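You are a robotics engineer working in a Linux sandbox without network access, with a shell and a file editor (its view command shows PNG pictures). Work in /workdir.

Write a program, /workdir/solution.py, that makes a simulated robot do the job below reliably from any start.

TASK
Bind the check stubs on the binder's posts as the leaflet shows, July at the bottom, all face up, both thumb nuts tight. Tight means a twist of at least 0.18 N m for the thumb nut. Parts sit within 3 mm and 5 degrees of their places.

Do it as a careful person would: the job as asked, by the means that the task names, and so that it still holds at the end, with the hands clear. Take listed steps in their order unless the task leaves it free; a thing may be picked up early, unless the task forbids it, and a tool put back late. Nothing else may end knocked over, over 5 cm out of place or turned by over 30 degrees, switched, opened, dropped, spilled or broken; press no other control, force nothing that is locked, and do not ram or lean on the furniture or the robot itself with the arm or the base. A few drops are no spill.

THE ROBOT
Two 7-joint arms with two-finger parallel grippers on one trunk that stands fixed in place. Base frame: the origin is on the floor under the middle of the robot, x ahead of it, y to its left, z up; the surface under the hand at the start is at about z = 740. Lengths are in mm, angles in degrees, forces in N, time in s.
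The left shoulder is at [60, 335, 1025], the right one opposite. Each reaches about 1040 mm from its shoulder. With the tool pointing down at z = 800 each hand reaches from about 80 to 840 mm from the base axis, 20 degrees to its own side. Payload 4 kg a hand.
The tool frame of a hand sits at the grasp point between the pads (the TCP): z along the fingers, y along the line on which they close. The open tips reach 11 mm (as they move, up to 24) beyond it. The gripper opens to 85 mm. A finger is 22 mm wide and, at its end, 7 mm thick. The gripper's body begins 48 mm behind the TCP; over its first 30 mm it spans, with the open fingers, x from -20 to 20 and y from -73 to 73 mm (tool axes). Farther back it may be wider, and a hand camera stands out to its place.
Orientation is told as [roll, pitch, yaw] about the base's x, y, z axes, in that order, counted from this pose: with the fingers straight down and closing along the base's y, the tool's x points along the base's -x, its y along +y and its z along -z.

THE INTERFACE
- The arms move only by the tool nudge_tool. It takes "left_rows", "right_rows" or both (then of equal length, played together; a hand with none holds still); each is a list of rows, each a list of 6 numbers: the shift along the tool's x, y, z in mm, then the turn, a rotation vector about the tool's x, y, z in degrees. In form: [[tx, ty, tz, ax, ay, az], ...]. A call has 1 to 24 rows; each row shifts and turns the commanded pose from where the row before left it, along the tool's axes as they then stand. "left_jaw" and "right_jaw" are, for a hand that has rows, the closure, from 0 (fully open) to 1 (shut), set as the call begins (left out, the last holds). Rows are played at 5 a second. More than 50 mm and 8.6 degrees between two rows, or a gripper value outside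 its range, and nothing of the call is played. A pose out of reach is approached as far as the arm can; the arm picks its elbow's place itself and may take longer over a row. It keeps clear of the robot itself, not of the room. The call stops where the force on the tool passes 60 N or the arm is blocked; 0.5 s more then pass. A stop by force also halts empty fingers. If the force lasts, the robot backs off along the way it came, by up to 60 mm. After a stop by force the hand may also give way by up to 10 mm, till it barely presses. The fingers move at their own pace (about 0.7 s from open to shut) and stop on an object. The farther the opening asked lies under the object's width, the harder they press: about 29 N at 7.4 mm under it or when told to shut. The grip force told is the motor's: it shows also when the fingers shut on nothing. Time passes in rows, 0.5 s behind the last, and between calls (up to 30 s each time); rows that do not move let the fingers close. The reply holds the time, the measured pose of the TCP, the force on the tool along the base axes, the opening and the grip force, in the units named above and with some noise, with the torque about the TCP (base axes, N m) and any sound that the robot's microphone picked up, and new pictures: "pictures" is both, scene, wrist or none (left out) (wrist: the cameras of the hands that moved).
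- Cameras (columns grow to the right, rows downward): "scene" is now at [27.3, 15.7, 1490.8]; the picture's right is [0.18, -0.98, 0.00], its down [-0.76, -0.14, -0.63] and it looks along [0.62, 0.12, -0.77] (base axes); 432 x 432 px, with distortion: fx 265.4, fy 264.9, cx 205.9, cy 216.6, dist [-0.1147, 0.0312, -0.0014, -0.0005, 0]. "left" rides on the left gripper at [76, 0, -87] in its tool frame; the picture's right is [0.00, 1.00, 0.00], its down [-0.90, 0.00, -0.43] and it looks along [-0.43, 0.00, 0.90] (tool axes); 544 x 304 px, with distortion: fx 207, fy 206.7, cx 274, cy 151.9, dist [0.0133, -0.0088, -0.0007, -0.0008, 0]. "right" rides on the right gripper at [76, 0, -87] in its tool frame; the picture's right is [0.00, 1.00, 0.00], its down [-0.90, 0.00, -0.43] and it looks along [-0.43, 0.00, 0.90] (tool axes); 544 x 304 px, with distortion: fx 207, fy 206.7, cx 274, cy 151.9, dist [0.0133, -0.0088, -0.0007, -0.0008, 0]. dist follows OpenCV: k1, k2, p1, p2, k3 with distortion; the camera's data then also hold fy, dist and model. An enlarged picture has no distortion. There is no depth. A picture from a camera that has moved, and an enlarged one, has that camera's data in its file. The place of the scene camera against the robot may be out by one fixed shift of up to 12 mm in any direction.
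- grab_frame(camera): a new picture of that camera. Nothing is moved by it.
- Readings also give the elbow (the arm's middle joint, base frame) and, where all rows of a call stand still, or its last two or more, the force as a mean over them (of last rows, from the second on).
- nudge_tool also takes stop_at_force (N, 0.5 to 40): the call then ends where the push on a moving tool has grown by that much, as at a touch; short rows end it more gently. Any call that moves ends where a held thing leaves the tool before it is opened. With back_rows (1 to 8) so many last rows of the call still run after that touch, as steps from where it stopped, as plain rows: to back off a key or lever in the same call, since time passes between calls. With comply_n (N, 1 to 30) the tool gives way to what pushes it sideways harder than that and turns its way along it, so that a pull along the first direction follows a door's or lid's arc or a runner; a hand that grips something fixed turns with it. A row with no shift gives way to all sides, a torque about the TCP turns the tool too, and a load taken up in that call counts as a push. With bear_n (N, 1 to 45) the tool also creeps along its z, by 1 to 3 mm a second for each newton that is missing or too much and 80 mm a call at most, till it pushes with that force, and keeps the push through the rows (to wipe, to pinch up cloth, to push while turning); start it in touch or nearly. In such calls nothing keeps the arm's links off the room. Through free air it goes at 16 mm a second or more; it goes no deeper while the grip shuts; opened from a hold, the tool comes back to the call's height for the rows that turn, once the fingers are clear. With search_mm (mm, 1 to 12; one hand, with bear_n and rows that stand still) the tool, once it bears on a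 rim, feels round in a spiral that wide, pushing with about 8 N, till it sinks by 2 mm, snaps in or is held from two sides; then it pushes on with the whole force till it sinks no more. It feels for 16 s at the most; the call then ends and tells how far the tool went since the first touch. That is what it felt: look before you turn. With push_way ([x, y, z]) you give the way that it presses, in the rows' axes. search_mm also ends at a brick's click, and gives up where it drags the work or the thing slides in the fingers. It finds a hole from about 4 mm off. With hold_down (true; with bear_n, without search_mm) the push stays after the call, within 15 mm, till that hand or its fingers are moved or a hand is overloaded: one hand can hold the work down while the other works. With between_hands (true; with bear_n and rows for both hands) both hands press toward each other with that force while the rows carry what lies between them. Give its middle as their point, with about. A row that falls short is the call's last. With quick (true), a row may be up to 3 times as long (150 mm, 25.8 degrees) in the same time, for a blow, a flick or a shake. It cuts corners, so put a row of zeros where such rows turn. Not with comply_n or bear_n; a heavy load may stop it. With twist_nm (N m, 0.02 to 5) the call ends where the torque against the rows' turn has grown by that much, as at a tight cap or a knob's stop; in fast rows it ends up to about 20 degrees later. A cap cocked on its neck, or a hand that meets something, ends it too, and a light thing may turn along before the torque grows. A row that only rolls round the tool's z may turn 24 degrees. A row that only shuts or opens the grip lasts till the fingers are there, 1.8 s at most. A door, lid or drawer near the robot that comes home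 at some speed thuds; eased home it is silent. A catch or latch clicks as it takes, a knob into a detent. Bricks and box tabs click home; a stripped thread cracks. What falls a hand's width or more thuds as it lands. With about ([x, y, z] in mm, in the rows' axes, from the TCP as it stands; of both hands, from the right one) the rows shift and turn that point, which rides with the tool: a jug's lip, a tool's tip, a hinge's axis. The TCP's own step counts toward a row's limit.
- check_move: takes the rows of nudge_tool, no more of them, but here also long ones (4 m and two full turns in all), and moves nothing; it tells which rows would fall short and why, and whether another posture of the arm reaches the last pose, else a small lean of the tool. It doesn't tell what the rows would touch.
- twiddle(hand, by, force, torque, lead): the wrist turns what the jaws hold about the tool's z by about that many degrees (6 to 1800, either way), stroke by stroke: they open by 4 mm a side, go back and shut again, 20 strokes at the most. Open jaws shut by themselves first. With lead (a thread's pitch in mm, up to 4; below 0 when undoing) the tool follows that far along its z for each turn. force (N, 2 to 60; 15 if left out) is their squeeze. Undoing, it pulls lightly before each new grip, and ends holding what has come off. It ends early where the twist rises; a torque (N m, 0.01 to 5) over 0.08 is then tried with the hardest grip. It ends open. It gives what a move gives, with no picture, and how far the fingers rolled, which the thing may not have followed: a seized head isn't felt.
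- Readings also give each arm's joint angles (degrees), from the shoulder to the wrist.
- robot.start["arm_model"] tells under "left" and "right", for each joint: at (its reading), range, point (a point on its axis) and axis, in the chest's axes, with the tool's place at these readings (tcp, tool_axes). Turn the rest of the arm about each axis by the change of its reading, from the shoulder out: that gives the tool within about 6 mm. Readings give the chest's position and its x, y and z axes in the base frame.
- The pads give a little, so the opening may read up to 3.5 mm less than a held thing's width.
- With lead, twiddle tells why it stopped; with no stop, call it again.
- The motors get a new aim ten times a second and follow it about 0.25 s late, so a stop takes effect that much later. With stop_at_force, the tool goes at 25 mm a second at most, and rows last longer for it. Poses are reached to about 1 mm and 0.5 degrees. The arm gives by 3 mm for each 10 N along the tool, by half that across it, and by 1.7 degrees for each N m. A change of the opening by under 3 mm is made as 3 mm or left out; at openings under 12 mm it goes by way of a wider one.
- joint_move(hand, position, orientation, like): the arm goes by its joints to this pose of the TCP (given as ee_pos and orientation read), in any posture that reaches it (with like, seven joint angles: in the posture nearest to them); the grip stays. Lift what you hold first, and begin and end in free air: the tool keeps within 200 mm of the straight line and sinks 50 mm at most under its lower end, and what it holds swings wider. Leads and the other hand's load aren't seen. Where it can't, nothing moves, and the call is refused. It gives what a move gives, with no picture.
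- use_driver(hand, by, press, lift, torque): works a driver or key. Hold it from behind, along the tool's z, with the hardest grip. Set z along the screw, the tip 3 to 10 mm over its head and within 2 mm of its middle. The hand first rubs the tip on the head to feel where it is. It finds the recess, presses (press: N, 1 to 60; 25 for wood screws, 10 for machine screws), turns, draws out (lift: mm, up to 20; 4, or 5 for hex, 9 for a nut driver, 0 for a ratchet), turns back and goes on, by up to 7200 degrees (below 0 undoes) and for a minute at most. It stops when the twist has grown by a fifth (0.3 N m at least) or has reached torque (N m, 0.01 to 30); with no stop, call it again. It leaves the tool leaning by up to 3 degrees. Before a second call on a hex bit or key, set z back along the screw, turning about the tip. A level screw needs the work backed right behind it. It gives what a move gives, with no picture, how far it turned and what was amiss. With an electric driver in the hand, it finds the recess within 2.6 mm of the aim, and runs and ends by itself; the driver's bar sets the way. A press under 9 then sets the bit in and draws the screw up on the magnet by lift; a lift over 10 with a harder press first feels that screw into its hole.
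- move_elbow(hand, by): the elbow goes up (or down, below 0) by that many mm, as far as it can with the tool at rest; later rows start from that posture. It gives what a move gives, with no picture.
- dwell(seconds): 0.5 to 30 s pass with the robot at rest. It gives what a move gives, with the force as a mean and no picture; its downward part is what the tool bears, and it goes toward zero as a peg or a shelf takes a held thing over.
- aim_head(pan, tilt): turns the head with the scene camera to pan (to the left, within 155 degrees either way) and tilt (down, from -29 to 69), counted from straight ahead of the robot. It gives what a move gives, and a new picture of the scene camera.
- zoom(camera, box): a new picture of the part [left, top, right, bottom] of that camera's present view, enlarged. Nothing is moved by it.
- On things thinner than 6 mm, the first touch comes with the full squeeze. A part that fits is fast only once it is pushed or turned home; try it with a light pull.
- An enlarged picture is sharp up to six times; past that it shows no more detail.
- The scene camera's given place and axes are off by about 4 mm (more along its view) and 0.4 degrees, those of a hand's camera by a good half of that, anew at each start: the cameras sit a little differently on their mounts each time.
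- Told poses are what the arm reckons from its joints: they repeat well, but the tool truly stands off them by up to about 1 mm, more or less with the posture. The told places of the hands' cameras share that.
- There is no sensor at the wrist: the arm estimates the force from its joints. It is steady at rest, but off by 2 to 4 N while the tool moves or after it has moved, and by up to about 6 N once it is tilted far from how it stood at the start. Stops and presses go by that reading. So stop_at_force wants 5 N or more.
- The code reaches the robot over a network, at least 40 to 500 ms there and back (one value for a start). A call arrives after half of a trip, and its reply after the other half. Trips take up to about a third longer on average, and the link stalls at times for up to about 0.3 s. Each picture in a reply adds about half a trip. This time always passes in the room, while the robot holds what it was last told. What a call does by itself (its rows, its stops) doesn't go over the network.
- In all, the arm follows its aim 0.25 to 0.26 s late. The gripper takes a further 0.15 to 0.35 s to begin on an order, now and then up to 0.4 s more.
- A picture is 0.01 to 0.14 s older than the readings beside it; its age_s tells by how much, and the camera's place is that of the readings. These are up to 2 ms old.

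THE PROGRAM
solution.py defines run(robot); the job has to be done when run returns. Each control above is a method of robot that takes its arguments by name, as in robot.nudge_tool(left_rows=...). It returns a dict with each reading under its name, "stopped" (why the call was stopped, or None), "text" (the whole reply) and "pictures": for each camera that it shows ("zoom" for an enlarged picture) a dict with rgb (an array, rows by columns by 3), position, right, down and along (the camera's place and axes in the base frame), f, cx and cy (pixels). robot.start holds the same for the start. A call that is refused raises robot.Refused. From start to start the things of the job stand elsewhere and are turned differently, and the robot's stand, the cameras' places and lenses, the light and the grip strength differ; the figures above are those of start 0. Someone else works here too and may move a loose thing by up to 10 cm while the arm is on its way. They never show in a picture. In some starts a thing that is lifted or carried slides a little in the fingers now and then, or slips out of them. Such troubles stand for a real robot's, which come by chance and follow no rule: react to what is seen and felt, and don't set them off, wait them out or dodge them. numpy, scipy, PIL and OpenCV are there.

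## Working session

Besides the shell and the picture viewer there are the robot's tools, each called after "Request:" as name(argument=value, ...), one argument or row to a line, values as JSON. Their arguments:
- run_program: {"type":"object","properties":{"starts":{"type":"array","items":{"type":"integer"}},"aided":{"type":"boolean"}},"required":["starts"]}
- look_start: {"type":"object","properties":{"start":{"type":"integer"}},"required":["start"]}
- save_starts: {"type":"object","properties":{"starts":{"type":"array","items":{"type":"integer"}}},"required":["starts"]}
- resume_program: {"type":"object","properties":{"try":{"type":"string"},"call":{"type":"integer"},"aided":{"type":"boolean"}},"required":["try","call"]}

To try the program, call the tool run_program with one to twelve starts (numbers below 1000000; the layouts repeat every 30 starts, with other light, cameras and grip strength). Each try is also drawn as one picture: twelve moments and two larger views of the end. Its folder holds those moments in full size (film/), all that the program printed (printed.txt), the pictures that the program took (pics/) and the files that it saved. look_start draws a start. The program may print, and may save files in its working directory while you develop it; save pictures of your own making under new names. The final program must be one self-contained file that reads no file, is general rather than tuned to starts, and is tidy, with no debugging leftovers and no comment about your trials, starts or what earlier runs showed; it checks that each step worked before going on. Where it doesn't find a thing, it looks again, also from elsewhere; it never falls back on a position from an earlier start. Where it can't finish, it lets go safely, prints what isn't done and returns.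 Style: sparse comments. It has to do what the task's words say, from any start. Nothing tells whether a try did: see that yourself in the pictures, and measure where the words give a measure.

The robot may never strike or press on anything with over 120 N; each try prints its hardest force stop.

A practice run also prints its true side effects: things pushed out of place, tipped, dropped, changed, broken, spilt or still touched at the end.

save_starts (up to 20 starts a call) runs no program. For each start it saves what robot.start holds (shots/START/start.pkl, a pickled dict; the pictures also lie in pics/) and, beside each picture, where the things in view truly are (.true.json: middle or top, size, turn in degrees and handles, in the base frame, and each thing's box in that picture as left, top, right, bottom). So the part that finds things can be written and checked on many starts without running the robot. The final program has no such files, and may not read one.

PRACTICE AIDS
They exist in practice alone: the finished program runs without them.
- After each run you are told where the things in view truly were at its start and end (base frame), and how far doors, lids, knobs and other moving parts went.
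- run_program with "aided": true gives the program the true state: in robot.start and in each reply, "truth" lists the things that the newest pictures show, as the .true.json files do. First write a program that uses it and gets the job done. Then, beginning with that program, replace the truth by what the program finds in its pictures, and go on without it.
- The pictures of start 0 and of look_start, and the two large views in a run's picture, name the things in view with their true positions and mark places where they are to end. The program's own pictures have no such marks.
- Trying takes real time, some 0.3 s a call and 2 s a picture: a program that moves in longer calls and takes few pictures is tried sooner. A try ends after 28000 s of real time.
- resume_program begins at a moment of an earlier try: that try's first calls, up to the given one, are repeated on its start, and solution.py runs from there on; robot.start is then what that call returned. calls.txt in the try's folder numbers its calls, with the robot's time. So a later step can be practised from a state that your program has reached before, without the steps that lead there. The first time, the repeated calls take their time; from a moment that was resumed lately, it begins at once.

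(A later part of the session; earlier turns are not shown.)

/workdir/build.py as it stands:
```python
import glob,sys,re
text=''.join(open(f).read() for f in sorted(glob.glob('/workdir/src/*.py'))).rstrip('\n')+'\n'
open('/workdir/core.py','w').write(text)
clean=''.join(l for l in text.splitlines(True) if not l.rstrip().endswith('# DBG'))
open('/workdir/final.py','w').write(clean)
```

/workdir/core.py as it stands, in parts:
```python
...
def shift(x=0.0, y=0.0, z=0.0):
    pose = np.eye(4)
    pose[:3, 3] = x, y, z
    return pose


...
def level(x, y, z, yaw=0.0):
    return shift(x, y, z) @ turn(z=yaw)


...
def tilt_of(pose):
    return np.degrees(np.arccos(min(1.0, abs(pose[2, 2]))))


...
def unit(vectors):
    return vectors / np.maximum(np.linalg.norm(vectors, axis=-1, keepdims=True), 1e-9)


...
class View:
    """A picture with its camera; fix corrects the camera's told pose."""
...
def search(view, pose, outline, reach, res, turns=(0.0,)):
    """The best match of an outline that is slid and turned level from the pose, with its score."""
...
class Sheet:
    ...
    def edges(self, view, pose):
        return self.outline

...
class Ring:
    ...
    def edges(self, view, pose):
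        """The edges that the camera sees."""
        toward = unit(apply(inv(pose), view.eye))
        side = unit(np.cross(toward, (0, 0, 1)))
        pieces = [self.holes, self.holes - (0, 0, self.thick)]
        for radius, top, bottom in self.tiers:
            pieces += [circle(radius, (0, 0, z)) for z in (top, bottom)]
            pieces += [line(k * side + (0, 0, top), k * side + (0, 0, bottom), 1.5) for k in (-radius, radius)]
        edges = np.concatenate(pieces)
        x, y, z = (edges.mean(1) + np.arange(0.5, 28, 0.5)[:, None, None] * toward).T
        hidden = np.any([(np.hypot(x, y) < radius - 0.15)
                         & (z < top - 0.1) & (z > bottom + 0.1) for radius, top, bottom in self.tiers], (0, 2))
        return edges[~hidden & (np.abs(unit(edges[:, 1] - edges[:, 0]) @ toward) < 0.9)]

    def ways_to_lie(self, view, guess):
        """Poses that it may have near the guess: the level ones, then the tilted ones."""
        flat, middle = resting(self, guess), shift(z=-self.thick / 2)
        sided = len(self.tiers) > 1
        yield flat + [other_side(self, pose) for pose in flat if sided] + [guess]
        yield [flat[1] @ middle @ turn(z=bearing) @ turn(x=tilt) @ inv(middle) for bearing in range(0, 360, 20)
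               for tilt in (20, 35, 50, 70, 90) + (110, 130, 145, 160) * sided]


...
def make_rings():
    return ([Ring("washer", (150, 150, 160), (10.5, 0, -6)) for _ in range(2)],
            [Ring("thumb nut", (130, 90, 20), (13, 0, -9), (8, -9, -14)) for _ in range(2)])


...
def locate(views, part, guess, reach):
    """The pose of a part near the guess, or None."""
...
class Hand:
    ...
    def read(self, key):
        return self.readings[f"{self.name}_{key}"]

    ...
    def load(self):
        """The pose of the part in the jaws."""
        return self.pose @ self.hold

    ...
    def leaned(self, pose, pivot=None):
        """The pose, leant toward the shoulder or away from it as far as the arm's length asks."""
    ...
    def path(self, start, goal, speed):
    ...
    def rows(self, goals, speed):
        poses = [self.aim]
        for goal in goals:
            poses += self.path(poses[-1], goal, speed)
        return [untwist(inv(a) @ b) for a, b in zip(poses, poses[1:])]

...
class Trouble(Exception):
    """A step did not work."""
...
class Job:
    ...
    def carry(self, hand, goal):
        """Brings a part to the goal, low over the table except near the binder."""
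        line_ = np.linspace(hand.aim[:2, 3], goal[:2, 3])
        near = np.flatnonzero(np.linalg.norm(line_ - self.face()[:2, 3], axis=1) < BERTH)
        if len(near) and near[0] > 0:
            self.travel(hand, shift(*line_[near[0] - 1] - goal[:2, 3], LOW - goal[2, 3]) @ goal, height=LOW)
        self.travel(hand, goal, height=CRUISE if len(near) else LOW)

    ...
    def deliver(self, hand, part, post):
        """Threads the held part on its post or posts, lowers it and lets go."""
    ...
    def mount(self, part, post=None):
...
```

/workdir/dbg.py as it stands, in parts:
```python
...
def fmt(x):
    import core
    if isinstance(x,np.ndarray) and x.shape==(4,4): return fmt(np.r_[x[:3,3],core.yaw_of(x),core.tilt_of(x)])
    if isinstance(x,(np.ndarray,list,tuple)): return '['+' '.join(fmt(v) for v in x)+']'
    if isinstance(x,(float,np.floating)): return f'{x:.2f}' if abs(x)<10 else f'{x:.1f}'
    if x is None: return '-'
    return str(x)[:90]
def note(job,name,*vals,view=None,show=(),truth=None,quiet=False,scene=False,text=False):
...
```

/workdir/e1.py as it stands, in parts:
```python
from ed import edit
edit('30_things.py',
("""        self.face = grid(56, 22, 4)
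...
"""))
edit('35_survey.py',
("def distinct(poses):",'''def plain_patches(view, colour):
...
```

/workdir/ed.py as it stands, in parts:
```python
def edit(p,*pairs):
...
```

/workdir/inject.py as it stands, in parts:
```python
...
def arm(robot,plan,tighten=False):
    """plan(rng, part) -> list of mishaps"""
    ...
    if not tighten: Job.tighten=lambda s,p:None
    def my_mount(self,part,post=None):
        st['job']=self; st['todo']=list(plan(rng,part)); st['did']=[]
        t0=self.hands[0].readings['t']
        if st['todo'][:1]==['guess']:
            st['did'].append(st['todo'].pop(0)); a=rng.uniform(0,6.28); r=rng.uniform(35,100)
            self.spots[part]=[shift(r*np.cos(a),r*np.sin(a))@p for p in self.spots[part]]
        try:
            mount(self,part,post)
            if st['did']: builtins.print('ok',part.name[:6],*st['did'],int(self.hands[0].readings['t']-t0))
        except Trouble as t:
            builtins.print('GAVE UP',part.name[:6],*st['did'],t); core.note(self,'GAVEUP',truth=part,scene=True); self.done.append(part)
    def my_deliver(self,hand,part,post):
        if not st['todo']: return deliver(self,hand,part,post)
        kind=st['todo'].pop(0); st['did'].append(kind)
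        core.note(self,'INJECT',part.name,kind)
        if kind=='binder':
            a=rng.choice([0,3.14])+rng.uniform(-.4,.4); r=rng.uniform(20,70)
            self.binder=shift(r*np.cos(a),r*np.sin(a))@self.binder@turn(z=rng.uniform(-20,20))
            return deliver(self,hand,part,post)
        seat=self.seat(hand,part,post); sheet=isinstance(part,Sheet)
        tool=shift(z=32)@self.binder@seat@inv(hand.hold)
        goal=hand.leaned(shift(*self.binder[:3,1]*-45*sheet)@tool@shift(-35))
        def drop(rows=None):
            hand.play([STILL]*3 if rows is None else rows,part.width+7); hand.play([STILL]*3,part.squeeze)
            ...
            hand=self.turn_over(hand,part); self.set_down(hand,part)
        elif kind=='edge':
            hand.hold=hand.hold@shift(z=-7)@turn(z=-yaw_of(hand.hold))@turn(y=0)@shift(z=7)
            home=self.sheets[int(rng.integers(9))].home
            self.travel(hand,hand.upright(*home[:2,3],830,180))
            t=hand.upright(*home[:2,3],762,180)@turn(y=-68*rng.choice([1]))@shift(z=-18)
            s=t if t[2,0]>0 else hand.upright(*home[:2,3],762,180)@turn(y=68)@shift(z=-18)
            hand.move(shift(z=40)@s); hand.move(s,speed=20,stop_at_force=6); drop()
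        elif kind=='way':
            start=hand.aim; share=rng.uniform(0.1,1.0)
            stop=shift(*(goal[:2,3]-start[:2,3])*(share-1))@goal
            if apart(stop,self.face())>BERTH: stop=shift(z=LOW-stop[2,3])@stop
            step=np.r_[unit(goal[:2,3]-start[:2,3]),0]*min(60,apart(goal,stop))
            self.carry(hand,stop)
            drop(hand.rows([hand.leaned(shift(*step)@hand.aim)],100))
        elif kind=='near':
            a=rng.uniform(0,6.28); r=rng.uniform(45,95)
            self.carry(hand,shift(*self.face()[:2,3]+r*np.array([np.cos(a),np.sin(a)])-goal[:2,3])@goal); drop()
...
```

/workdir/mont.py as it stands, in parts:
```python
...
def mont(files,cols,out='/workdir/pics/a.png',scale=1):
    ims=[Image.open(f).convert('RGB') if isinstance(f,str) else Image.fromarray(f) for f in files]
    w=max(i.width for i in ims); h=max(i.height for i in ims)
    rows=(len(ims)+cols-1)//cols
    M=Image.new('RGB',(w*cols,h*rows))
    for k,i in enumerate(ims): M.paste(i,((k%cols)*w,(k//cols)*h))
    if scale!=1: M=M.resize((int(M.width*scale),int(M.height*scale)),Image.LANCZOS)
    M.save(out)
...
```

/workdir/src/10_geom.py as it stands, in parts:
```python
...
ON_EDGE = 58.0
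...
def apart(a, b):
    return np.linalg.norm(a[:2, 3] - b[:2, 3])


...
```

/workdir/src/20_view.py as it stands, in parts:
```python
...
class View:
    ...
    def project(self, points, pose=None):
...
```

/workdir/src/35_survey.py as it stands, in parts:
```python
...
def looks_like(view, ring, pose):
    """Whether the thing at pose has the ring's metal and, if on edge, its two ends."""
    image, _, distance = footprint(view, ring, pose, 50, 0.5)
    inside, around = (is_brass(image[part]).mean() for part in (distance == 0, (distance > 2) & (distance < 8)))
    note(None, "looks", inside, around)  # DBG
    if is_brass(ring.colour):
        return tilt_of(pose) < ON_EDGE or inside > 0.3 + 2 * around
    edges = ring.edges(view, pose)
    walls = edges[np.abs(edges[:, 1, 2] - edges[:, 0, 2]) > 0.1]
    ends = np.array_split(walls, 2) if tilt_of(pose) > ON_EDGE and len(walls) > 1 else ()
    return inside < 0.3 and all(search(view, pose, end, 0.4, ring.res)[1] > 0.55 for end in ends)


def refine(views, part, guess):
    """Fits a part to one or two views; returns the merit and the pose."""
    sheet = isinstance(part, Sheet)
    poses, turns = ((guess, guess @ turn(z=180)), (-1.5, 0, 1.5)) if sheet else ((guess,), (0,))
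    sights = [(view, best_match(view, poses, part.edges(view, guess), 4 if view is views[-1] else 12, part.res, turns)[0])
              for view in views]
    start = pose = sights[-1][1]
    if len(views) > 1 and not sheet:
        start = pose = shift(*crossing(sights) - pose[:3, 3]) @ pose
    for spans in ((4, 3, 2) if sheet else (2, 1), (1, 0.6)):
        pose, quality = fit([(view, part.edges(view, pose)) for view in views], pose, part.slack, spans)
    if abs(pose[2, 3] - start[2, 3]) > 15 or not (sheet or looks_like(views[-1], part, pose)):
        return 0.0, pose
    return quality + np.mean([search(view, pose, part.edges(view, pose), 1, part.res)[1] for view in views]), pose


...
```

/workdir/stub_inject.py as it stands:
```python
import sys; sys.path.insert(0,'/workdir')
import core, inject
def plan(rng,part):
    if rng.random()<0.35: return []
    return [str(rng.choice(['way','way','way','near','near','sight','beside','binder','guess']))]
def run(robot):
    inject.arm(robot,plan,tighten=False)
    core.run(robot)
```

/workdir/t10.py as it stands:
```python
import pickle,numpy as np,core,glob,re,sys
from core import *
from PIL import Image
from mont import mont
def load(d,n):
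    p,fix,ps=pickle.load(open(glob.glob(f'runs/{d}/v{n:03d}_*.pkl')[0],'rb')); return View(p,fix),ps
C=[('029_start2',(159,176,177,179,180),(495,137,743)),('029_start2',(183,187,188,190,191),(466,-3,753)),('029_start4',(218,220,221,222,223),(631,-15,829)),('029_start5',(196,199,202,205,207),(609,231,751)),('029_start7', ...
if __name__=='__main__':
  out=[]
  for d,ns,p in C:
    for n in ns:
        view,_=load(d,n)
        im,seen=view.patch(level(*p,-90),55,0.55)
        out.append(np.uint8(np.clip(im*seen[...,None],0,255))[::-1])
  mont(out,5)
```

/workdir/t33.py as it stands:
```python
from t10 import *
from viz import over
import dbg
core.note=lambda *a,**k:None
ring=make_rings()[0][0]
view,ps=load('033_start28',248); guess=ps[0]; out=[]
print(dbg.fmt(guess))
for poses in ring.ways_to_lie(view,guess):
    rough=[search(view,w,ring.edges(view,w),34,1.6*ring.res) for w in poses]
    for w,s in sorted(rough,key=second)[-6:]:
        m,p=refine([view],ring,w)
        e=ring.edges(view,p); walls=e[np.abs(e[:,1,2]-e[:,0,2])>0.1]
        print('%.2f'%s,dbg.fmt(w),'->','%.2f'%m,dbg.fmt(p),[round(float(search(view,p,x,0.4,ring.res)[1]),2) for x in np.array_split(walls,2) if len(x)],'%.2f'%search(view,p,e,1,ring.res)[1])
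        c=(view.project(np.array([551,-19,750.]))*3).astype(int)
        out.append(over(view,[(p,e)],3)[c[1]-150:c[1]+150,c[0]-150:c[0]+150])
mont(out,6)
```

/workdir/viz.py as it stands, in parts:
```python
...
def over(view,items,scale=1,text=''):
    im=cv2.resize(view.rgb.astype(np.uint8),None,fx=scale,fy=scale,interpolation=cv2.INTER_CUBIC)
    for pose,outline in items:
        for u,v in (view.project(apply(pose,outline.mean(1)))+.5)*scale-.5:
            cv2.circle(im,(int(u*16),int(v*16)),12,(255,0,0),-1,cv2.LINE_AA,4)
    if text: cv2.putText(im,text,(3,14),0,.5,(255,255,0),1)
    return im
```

View /workdir/pics/a.png

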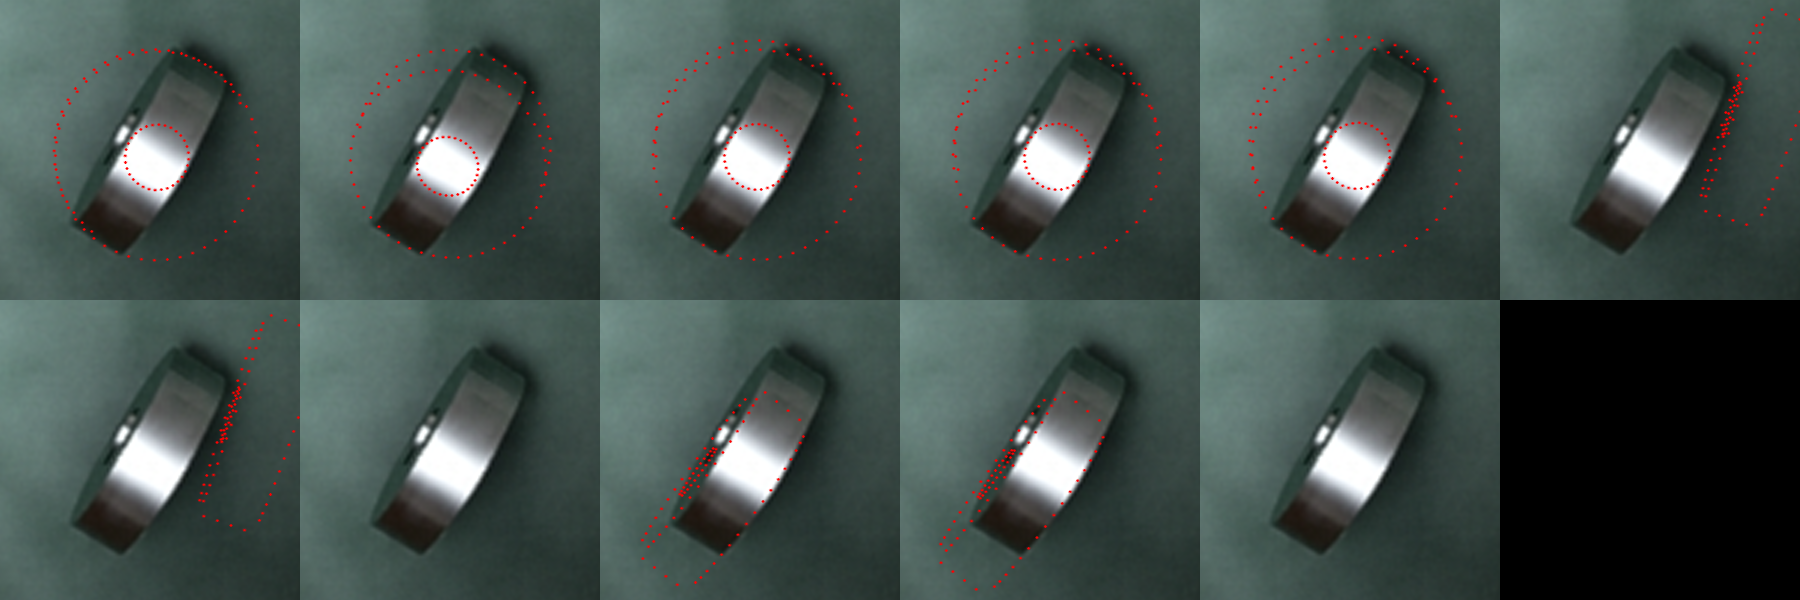

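```bash
cd /workdir && cp core.py core_old.py && cat > e2.py <<'E'
from ed import edit
edit('30_things.py',
("        pieces = [self.holes, self.holes - (0, 0, self.thick)]\n","        pieces = [self.holes, self.holes - (0, 0, self.thick)] if abs(toward[2]) > 0.3 else []\n"),
("""for bearing in range(0, 360, 20)
               for tilt in (20, 35, 50, 70, 90) + (110, 130, 145, 160) * sided]""","""for tilt in (20, 35, 50, 70, 90) + (110, 130, 145, 160) * sided
               for bearing in range(0, 360, 10 if tilt == 90 else 20)]"""))
E
python e2.py && python build.py && python t33.py | tail -6; cat > t34.py <<'E'
import pickle,numpy as np,glob,re,sys,time,importlib
core=importlib.import_module(sys.argv[1])
LOG=[]
core.note=lambda j,n,*v,**k: LOG.append((n,v))
W,N=core.make_rings(); res={}
for d in sorted(glob.glob('runs/030_*')+glob.glob('runs/033_*')):
    for l in open(f'{d}/log.txt'):
        m=re.search(r' far (washer|thumb nut) (\S+).* v(\d+)',l) or re.search(r' far (washer|thumb nut) (-) v(\d+)',l)
        if not m: continue
        n=int(m.group(3)); p,fix,ps=pickle.load(open(glob.glob(f'{d}/v{n:03d}_*.pkl')[0],'rb'))
        if m.group(2)!='-' and core.tilt_of(ps[0])<20: continue
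        key=(d[5:],m.group(1)[0],*np.round(ps[0][:2,3]/12).astype(int).tolist())
        if key in res: continue
        view=core.View(p,fix); ring=W[0] if m.group(1)=='washer' else N[0]; LOG.clear()
        q=core.locate([view],ring,core.level(*ps[0][:2,3],max(ps[0][2,3],748)),34)
        res[key]=(n,LOG[-1][1][0],q)
pickle.dump(res,open(f'rings_{sys.argv[1]}.pkl','wb')); print(len(res))
E
(timeout 560 python t34.py core_old & timeout 560 python t34.py core; wait)
```

```text
0.41 [524.3 2.28 749.0 90.0 90.0] -> 0.00 [524.8 4.48 745.7 -90.4 89.4] [-0.12, -0.08] 0.30
0.46 [519.5 12.1 750.0 -100.0 70.0] -> 0.00 [518.0 12.4 749.7 -100.1 69.4] [-0.25, 0.02] 0.48
0.47 [553.7 -16.6 749.0 140.0 90.0] -> 0.00 [551.4 -14.9 752.8 -37.1 88.5] [0.78, 0.22] 0.57
0.47 [547.3 -19.1 749.0 -40.0 90.0] -> 0.00 [547.9 -19.8 752.8 -36.9 88.5] [0.24, 0.78] 0.58
0.53 [552.3 -15.6 749.0 150.0 90.0] -> 0.00 [552.7 -15.9 749.7 147.6 89.8] [0.53, 0.9] 0.70
0.54 [549.3 -20.8 749.0 -30.0 90.0] -> 0.00 [549.4 -20.9 749.7 147.7 89.8] [0.89, 0.5] 0.71
161
161
```

```bash
cd /workdir && cat > e3.py <<'E'
from ed import edit
edit('35_survey.py',
(("    ends = np.array_split(walls, 2)","def refine"),'''    if tilt_of(pose) < ON_EDGE or len(walls) < 2:
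        return inside < 0.3
    ends = [search(view, pose, end, 0.8, ring.res)[1] for end in np.array_split(walls, 2)]
    note(None, "ends", ends)  # DBG
    return inside < 0.3 and min(ends) > 0.4 and sum(ends) > 1.2


'''))
E
python e3.py && python build.py && timeout 570 python t34.py core; cat > t35.py <<'E'
import pickle
from t10 import *
from viz import over
import dbg
A,B=(pickle.load(open(f'rings_{n}.pkl','rb')) for n in ('core_old','core'))
W,N=make_rings(); out=[]
for k in A:
    (n,ma,a),(_,mb,b)=A[k],B[k]
    if (a is None)!=(b is None) or a is not None and (apart(a,b)>3 or abs(a[2,2]-b[2,2])>.2) or b is not None and tilt_of(b)>50:
        print(len(out),k[:2],n,'%.2f'%ma,dbg.fmt(a),'|','%.2f'%mb,dbg.fmt(b))
        view,_=load(k[0],n); p=a if b is None else b; ring=W[0] if k[1]=='w' else N[0]
        c=(view.project(p[:3,3])*2).astype(int)+100
        im=np.pad(over(view,[(p,ring.edges(view,p))],2),((100,100),(100,100),(0,0)))[c[1]-100:c[1]+100,c[0]-100:c[0]+100].copy()
        cv2.putText(im,str(len(out)),(3,14),0,.5,(255,255,0),1); out.append(im)
mont(out,8)
E
python t35.py
```

```text
161
0 ('030_start7', 'w') 329 1.50 [567.9 -36.0 753.4 -96.1 86.4] | 1.34 -
1 ('030_start7', 't') 442 1.33 [311.2 8.09 743.6 -95.8 88.3] | 0.81 -
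2 ('030_start9', 't') 199 0.92 - | 1.31 [460.3 396.9 756.7 -30.0 86.2]
3 ('033_start23', 't') 316 1.25 [309.9 5.57 757.8 -91.8 88.4] | 0.84 -
4 ('033_start27', 't') 231 1.04 - | 1.29 [624.3 84.0 754.5 -97.3 89.3]
5 ('033_start27', 't') 248 1.02 - | 1.39 [623.4 82.9 751.4 -97.0 89.3]
6 ('033_start28', 'w') 248 0.82 - | 1.66 [549.4 -20.9 749.7 147.7 89.8]
7 ('033_start31', 't') 486 0.86 - | 1.41 [531.0 -187.5 747.7 -112.1 86.5]
8 ('033_start31', 't') 504 1.46 [526.4 -189.7 746.3 -118.8 86.6] | 1.37 [526.5 -189.6 746.7 -118.9 86.7]
9 ('033_start31', 't') 539 0.93 - | 1.12 [482.3 -194.3 749.7 27.8 88.3]
10 ('033_start31', 't') 547 0.89 - | 1.14 [484.0 -193.0 757.9 -151.6 89.7]
```

View /workdir/pics/a.png

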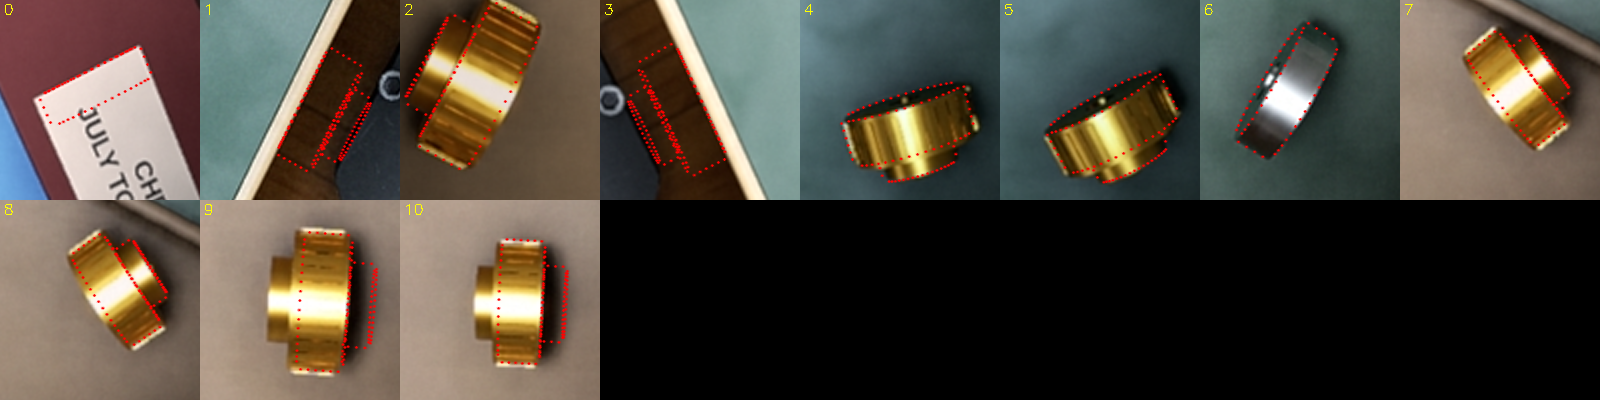

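```bash
cd /workdir && python - <<'E'
s=open('inject.py').read()
a=s.index("    def my_mount"); b=s.index("        if kind=='binder'")
s=s[:a]+'''    core.TRIES=500
    def report(self,part,how):
        if st['did']: core.note(self,'RESULT',how,part.name[:6],st['did'],int(self.hands[0].readings['t']-st['t0']),'s',st['n'],'troubles')
        st['did']=None
    def my_print(*a):
        core.note(st['job'],'PRINT',*a); st['n']=st.get('n',0)+1
        if st['n']>24 and a[0].startswith('Trying'): raise Trouble('too many tries')
    core.print=my_print
    def my_mount(self,part,post=None):
        st.update(job=self,todo=list(plan(rng,part)),did=None,n=0,t0=self.hands[0].readings['t'])
        try:
            mount(self,part,post); report(self,part,'ok')
        except Trouble as t:
            st['did']=st['did'] or 'none'; report(self,part,'FAILED'); core.note(self,'GAVEUP',truth=part,scene=True); builtins.print('GAVE UP',part.name,t); st['n']=0
            raise
    def my_deliver(self,hand,part,post):
        if not st['todo']: return deliver(self,hand,part,post)
        report(self,part,'ok')
        kind=st['did']=st['todo'].pop(0); st.update(n=-1,t0=self.hands[0].readings['t'])
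        core.note(self,'INJECT',part.name,kind)
'''+s[b:]
s=s.replace("""        elif kind=='way':
            start=hand.aim; share=rng.uniform(0.1,1.0)""","""        elif kind=='late':
            start=hand.aim; d=apart(goal,start); u=np.r_[unit(goal[:2,3]-start[:2,3]),0]
            stop=shift(*-u*min(d,rng.uniform(60,190)))@goal
            self.carry(hand,stop)
            drop(hand.rows([hand.leaned(shift(*u*min(110,apart(goal,stop)))@hand.aim)],200))
        elif kind=='way':
            start=hand.aim; share=rng.uniform(0.1,1.0)""")
open('inject.py','w').write(s)
open('stub_inject.py','w').write('''import sys; sys.path.insert(0,'/workdir')
import core, inject
def plan(rng,part):
    n=1 if isinstance(part,core.Ring) or part.name[:4] in ('July','Augu') else 2
    return [str(k) for k in rng.choice(['late','late','way','near'],n)]
def run(robot):
    inject.arm(robot,plan,tighten=False)
    core.run(robot)
''')
open('rs.py','w').write('''import glob,sys,re
tot=bad=0
for f in sorted(glob.glob(f'/workdir/runs/{sys.argv[1]}_*/log.txt')):
    out=[]
    for l in open(f):
        m=re.match(r'\\s*([\\d.]+) RESULT (\\w+) (\\S+) +(\\S+) (\\d+) s (-?\\d+)',l)
        if m:
            tot+=1; bad+=m[2]!='ok'
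            if m[2]!='ok' or int(m[5])>230 or int(m[6])>2: out.append(f"{'' if m[2]=='ok' else 'FAILED '}{m[3][:4]} {m[4]} {float(m[1])-int(m[5]):.0f}-{float(m[1]):.0f} n{m[6]}")
    print(f.split('/')[3],'; '.join(out))
print(tot,'injections',bad,'failed')
''')
E
cp stub_inject.py solution.py
```

```text
(no output)
```

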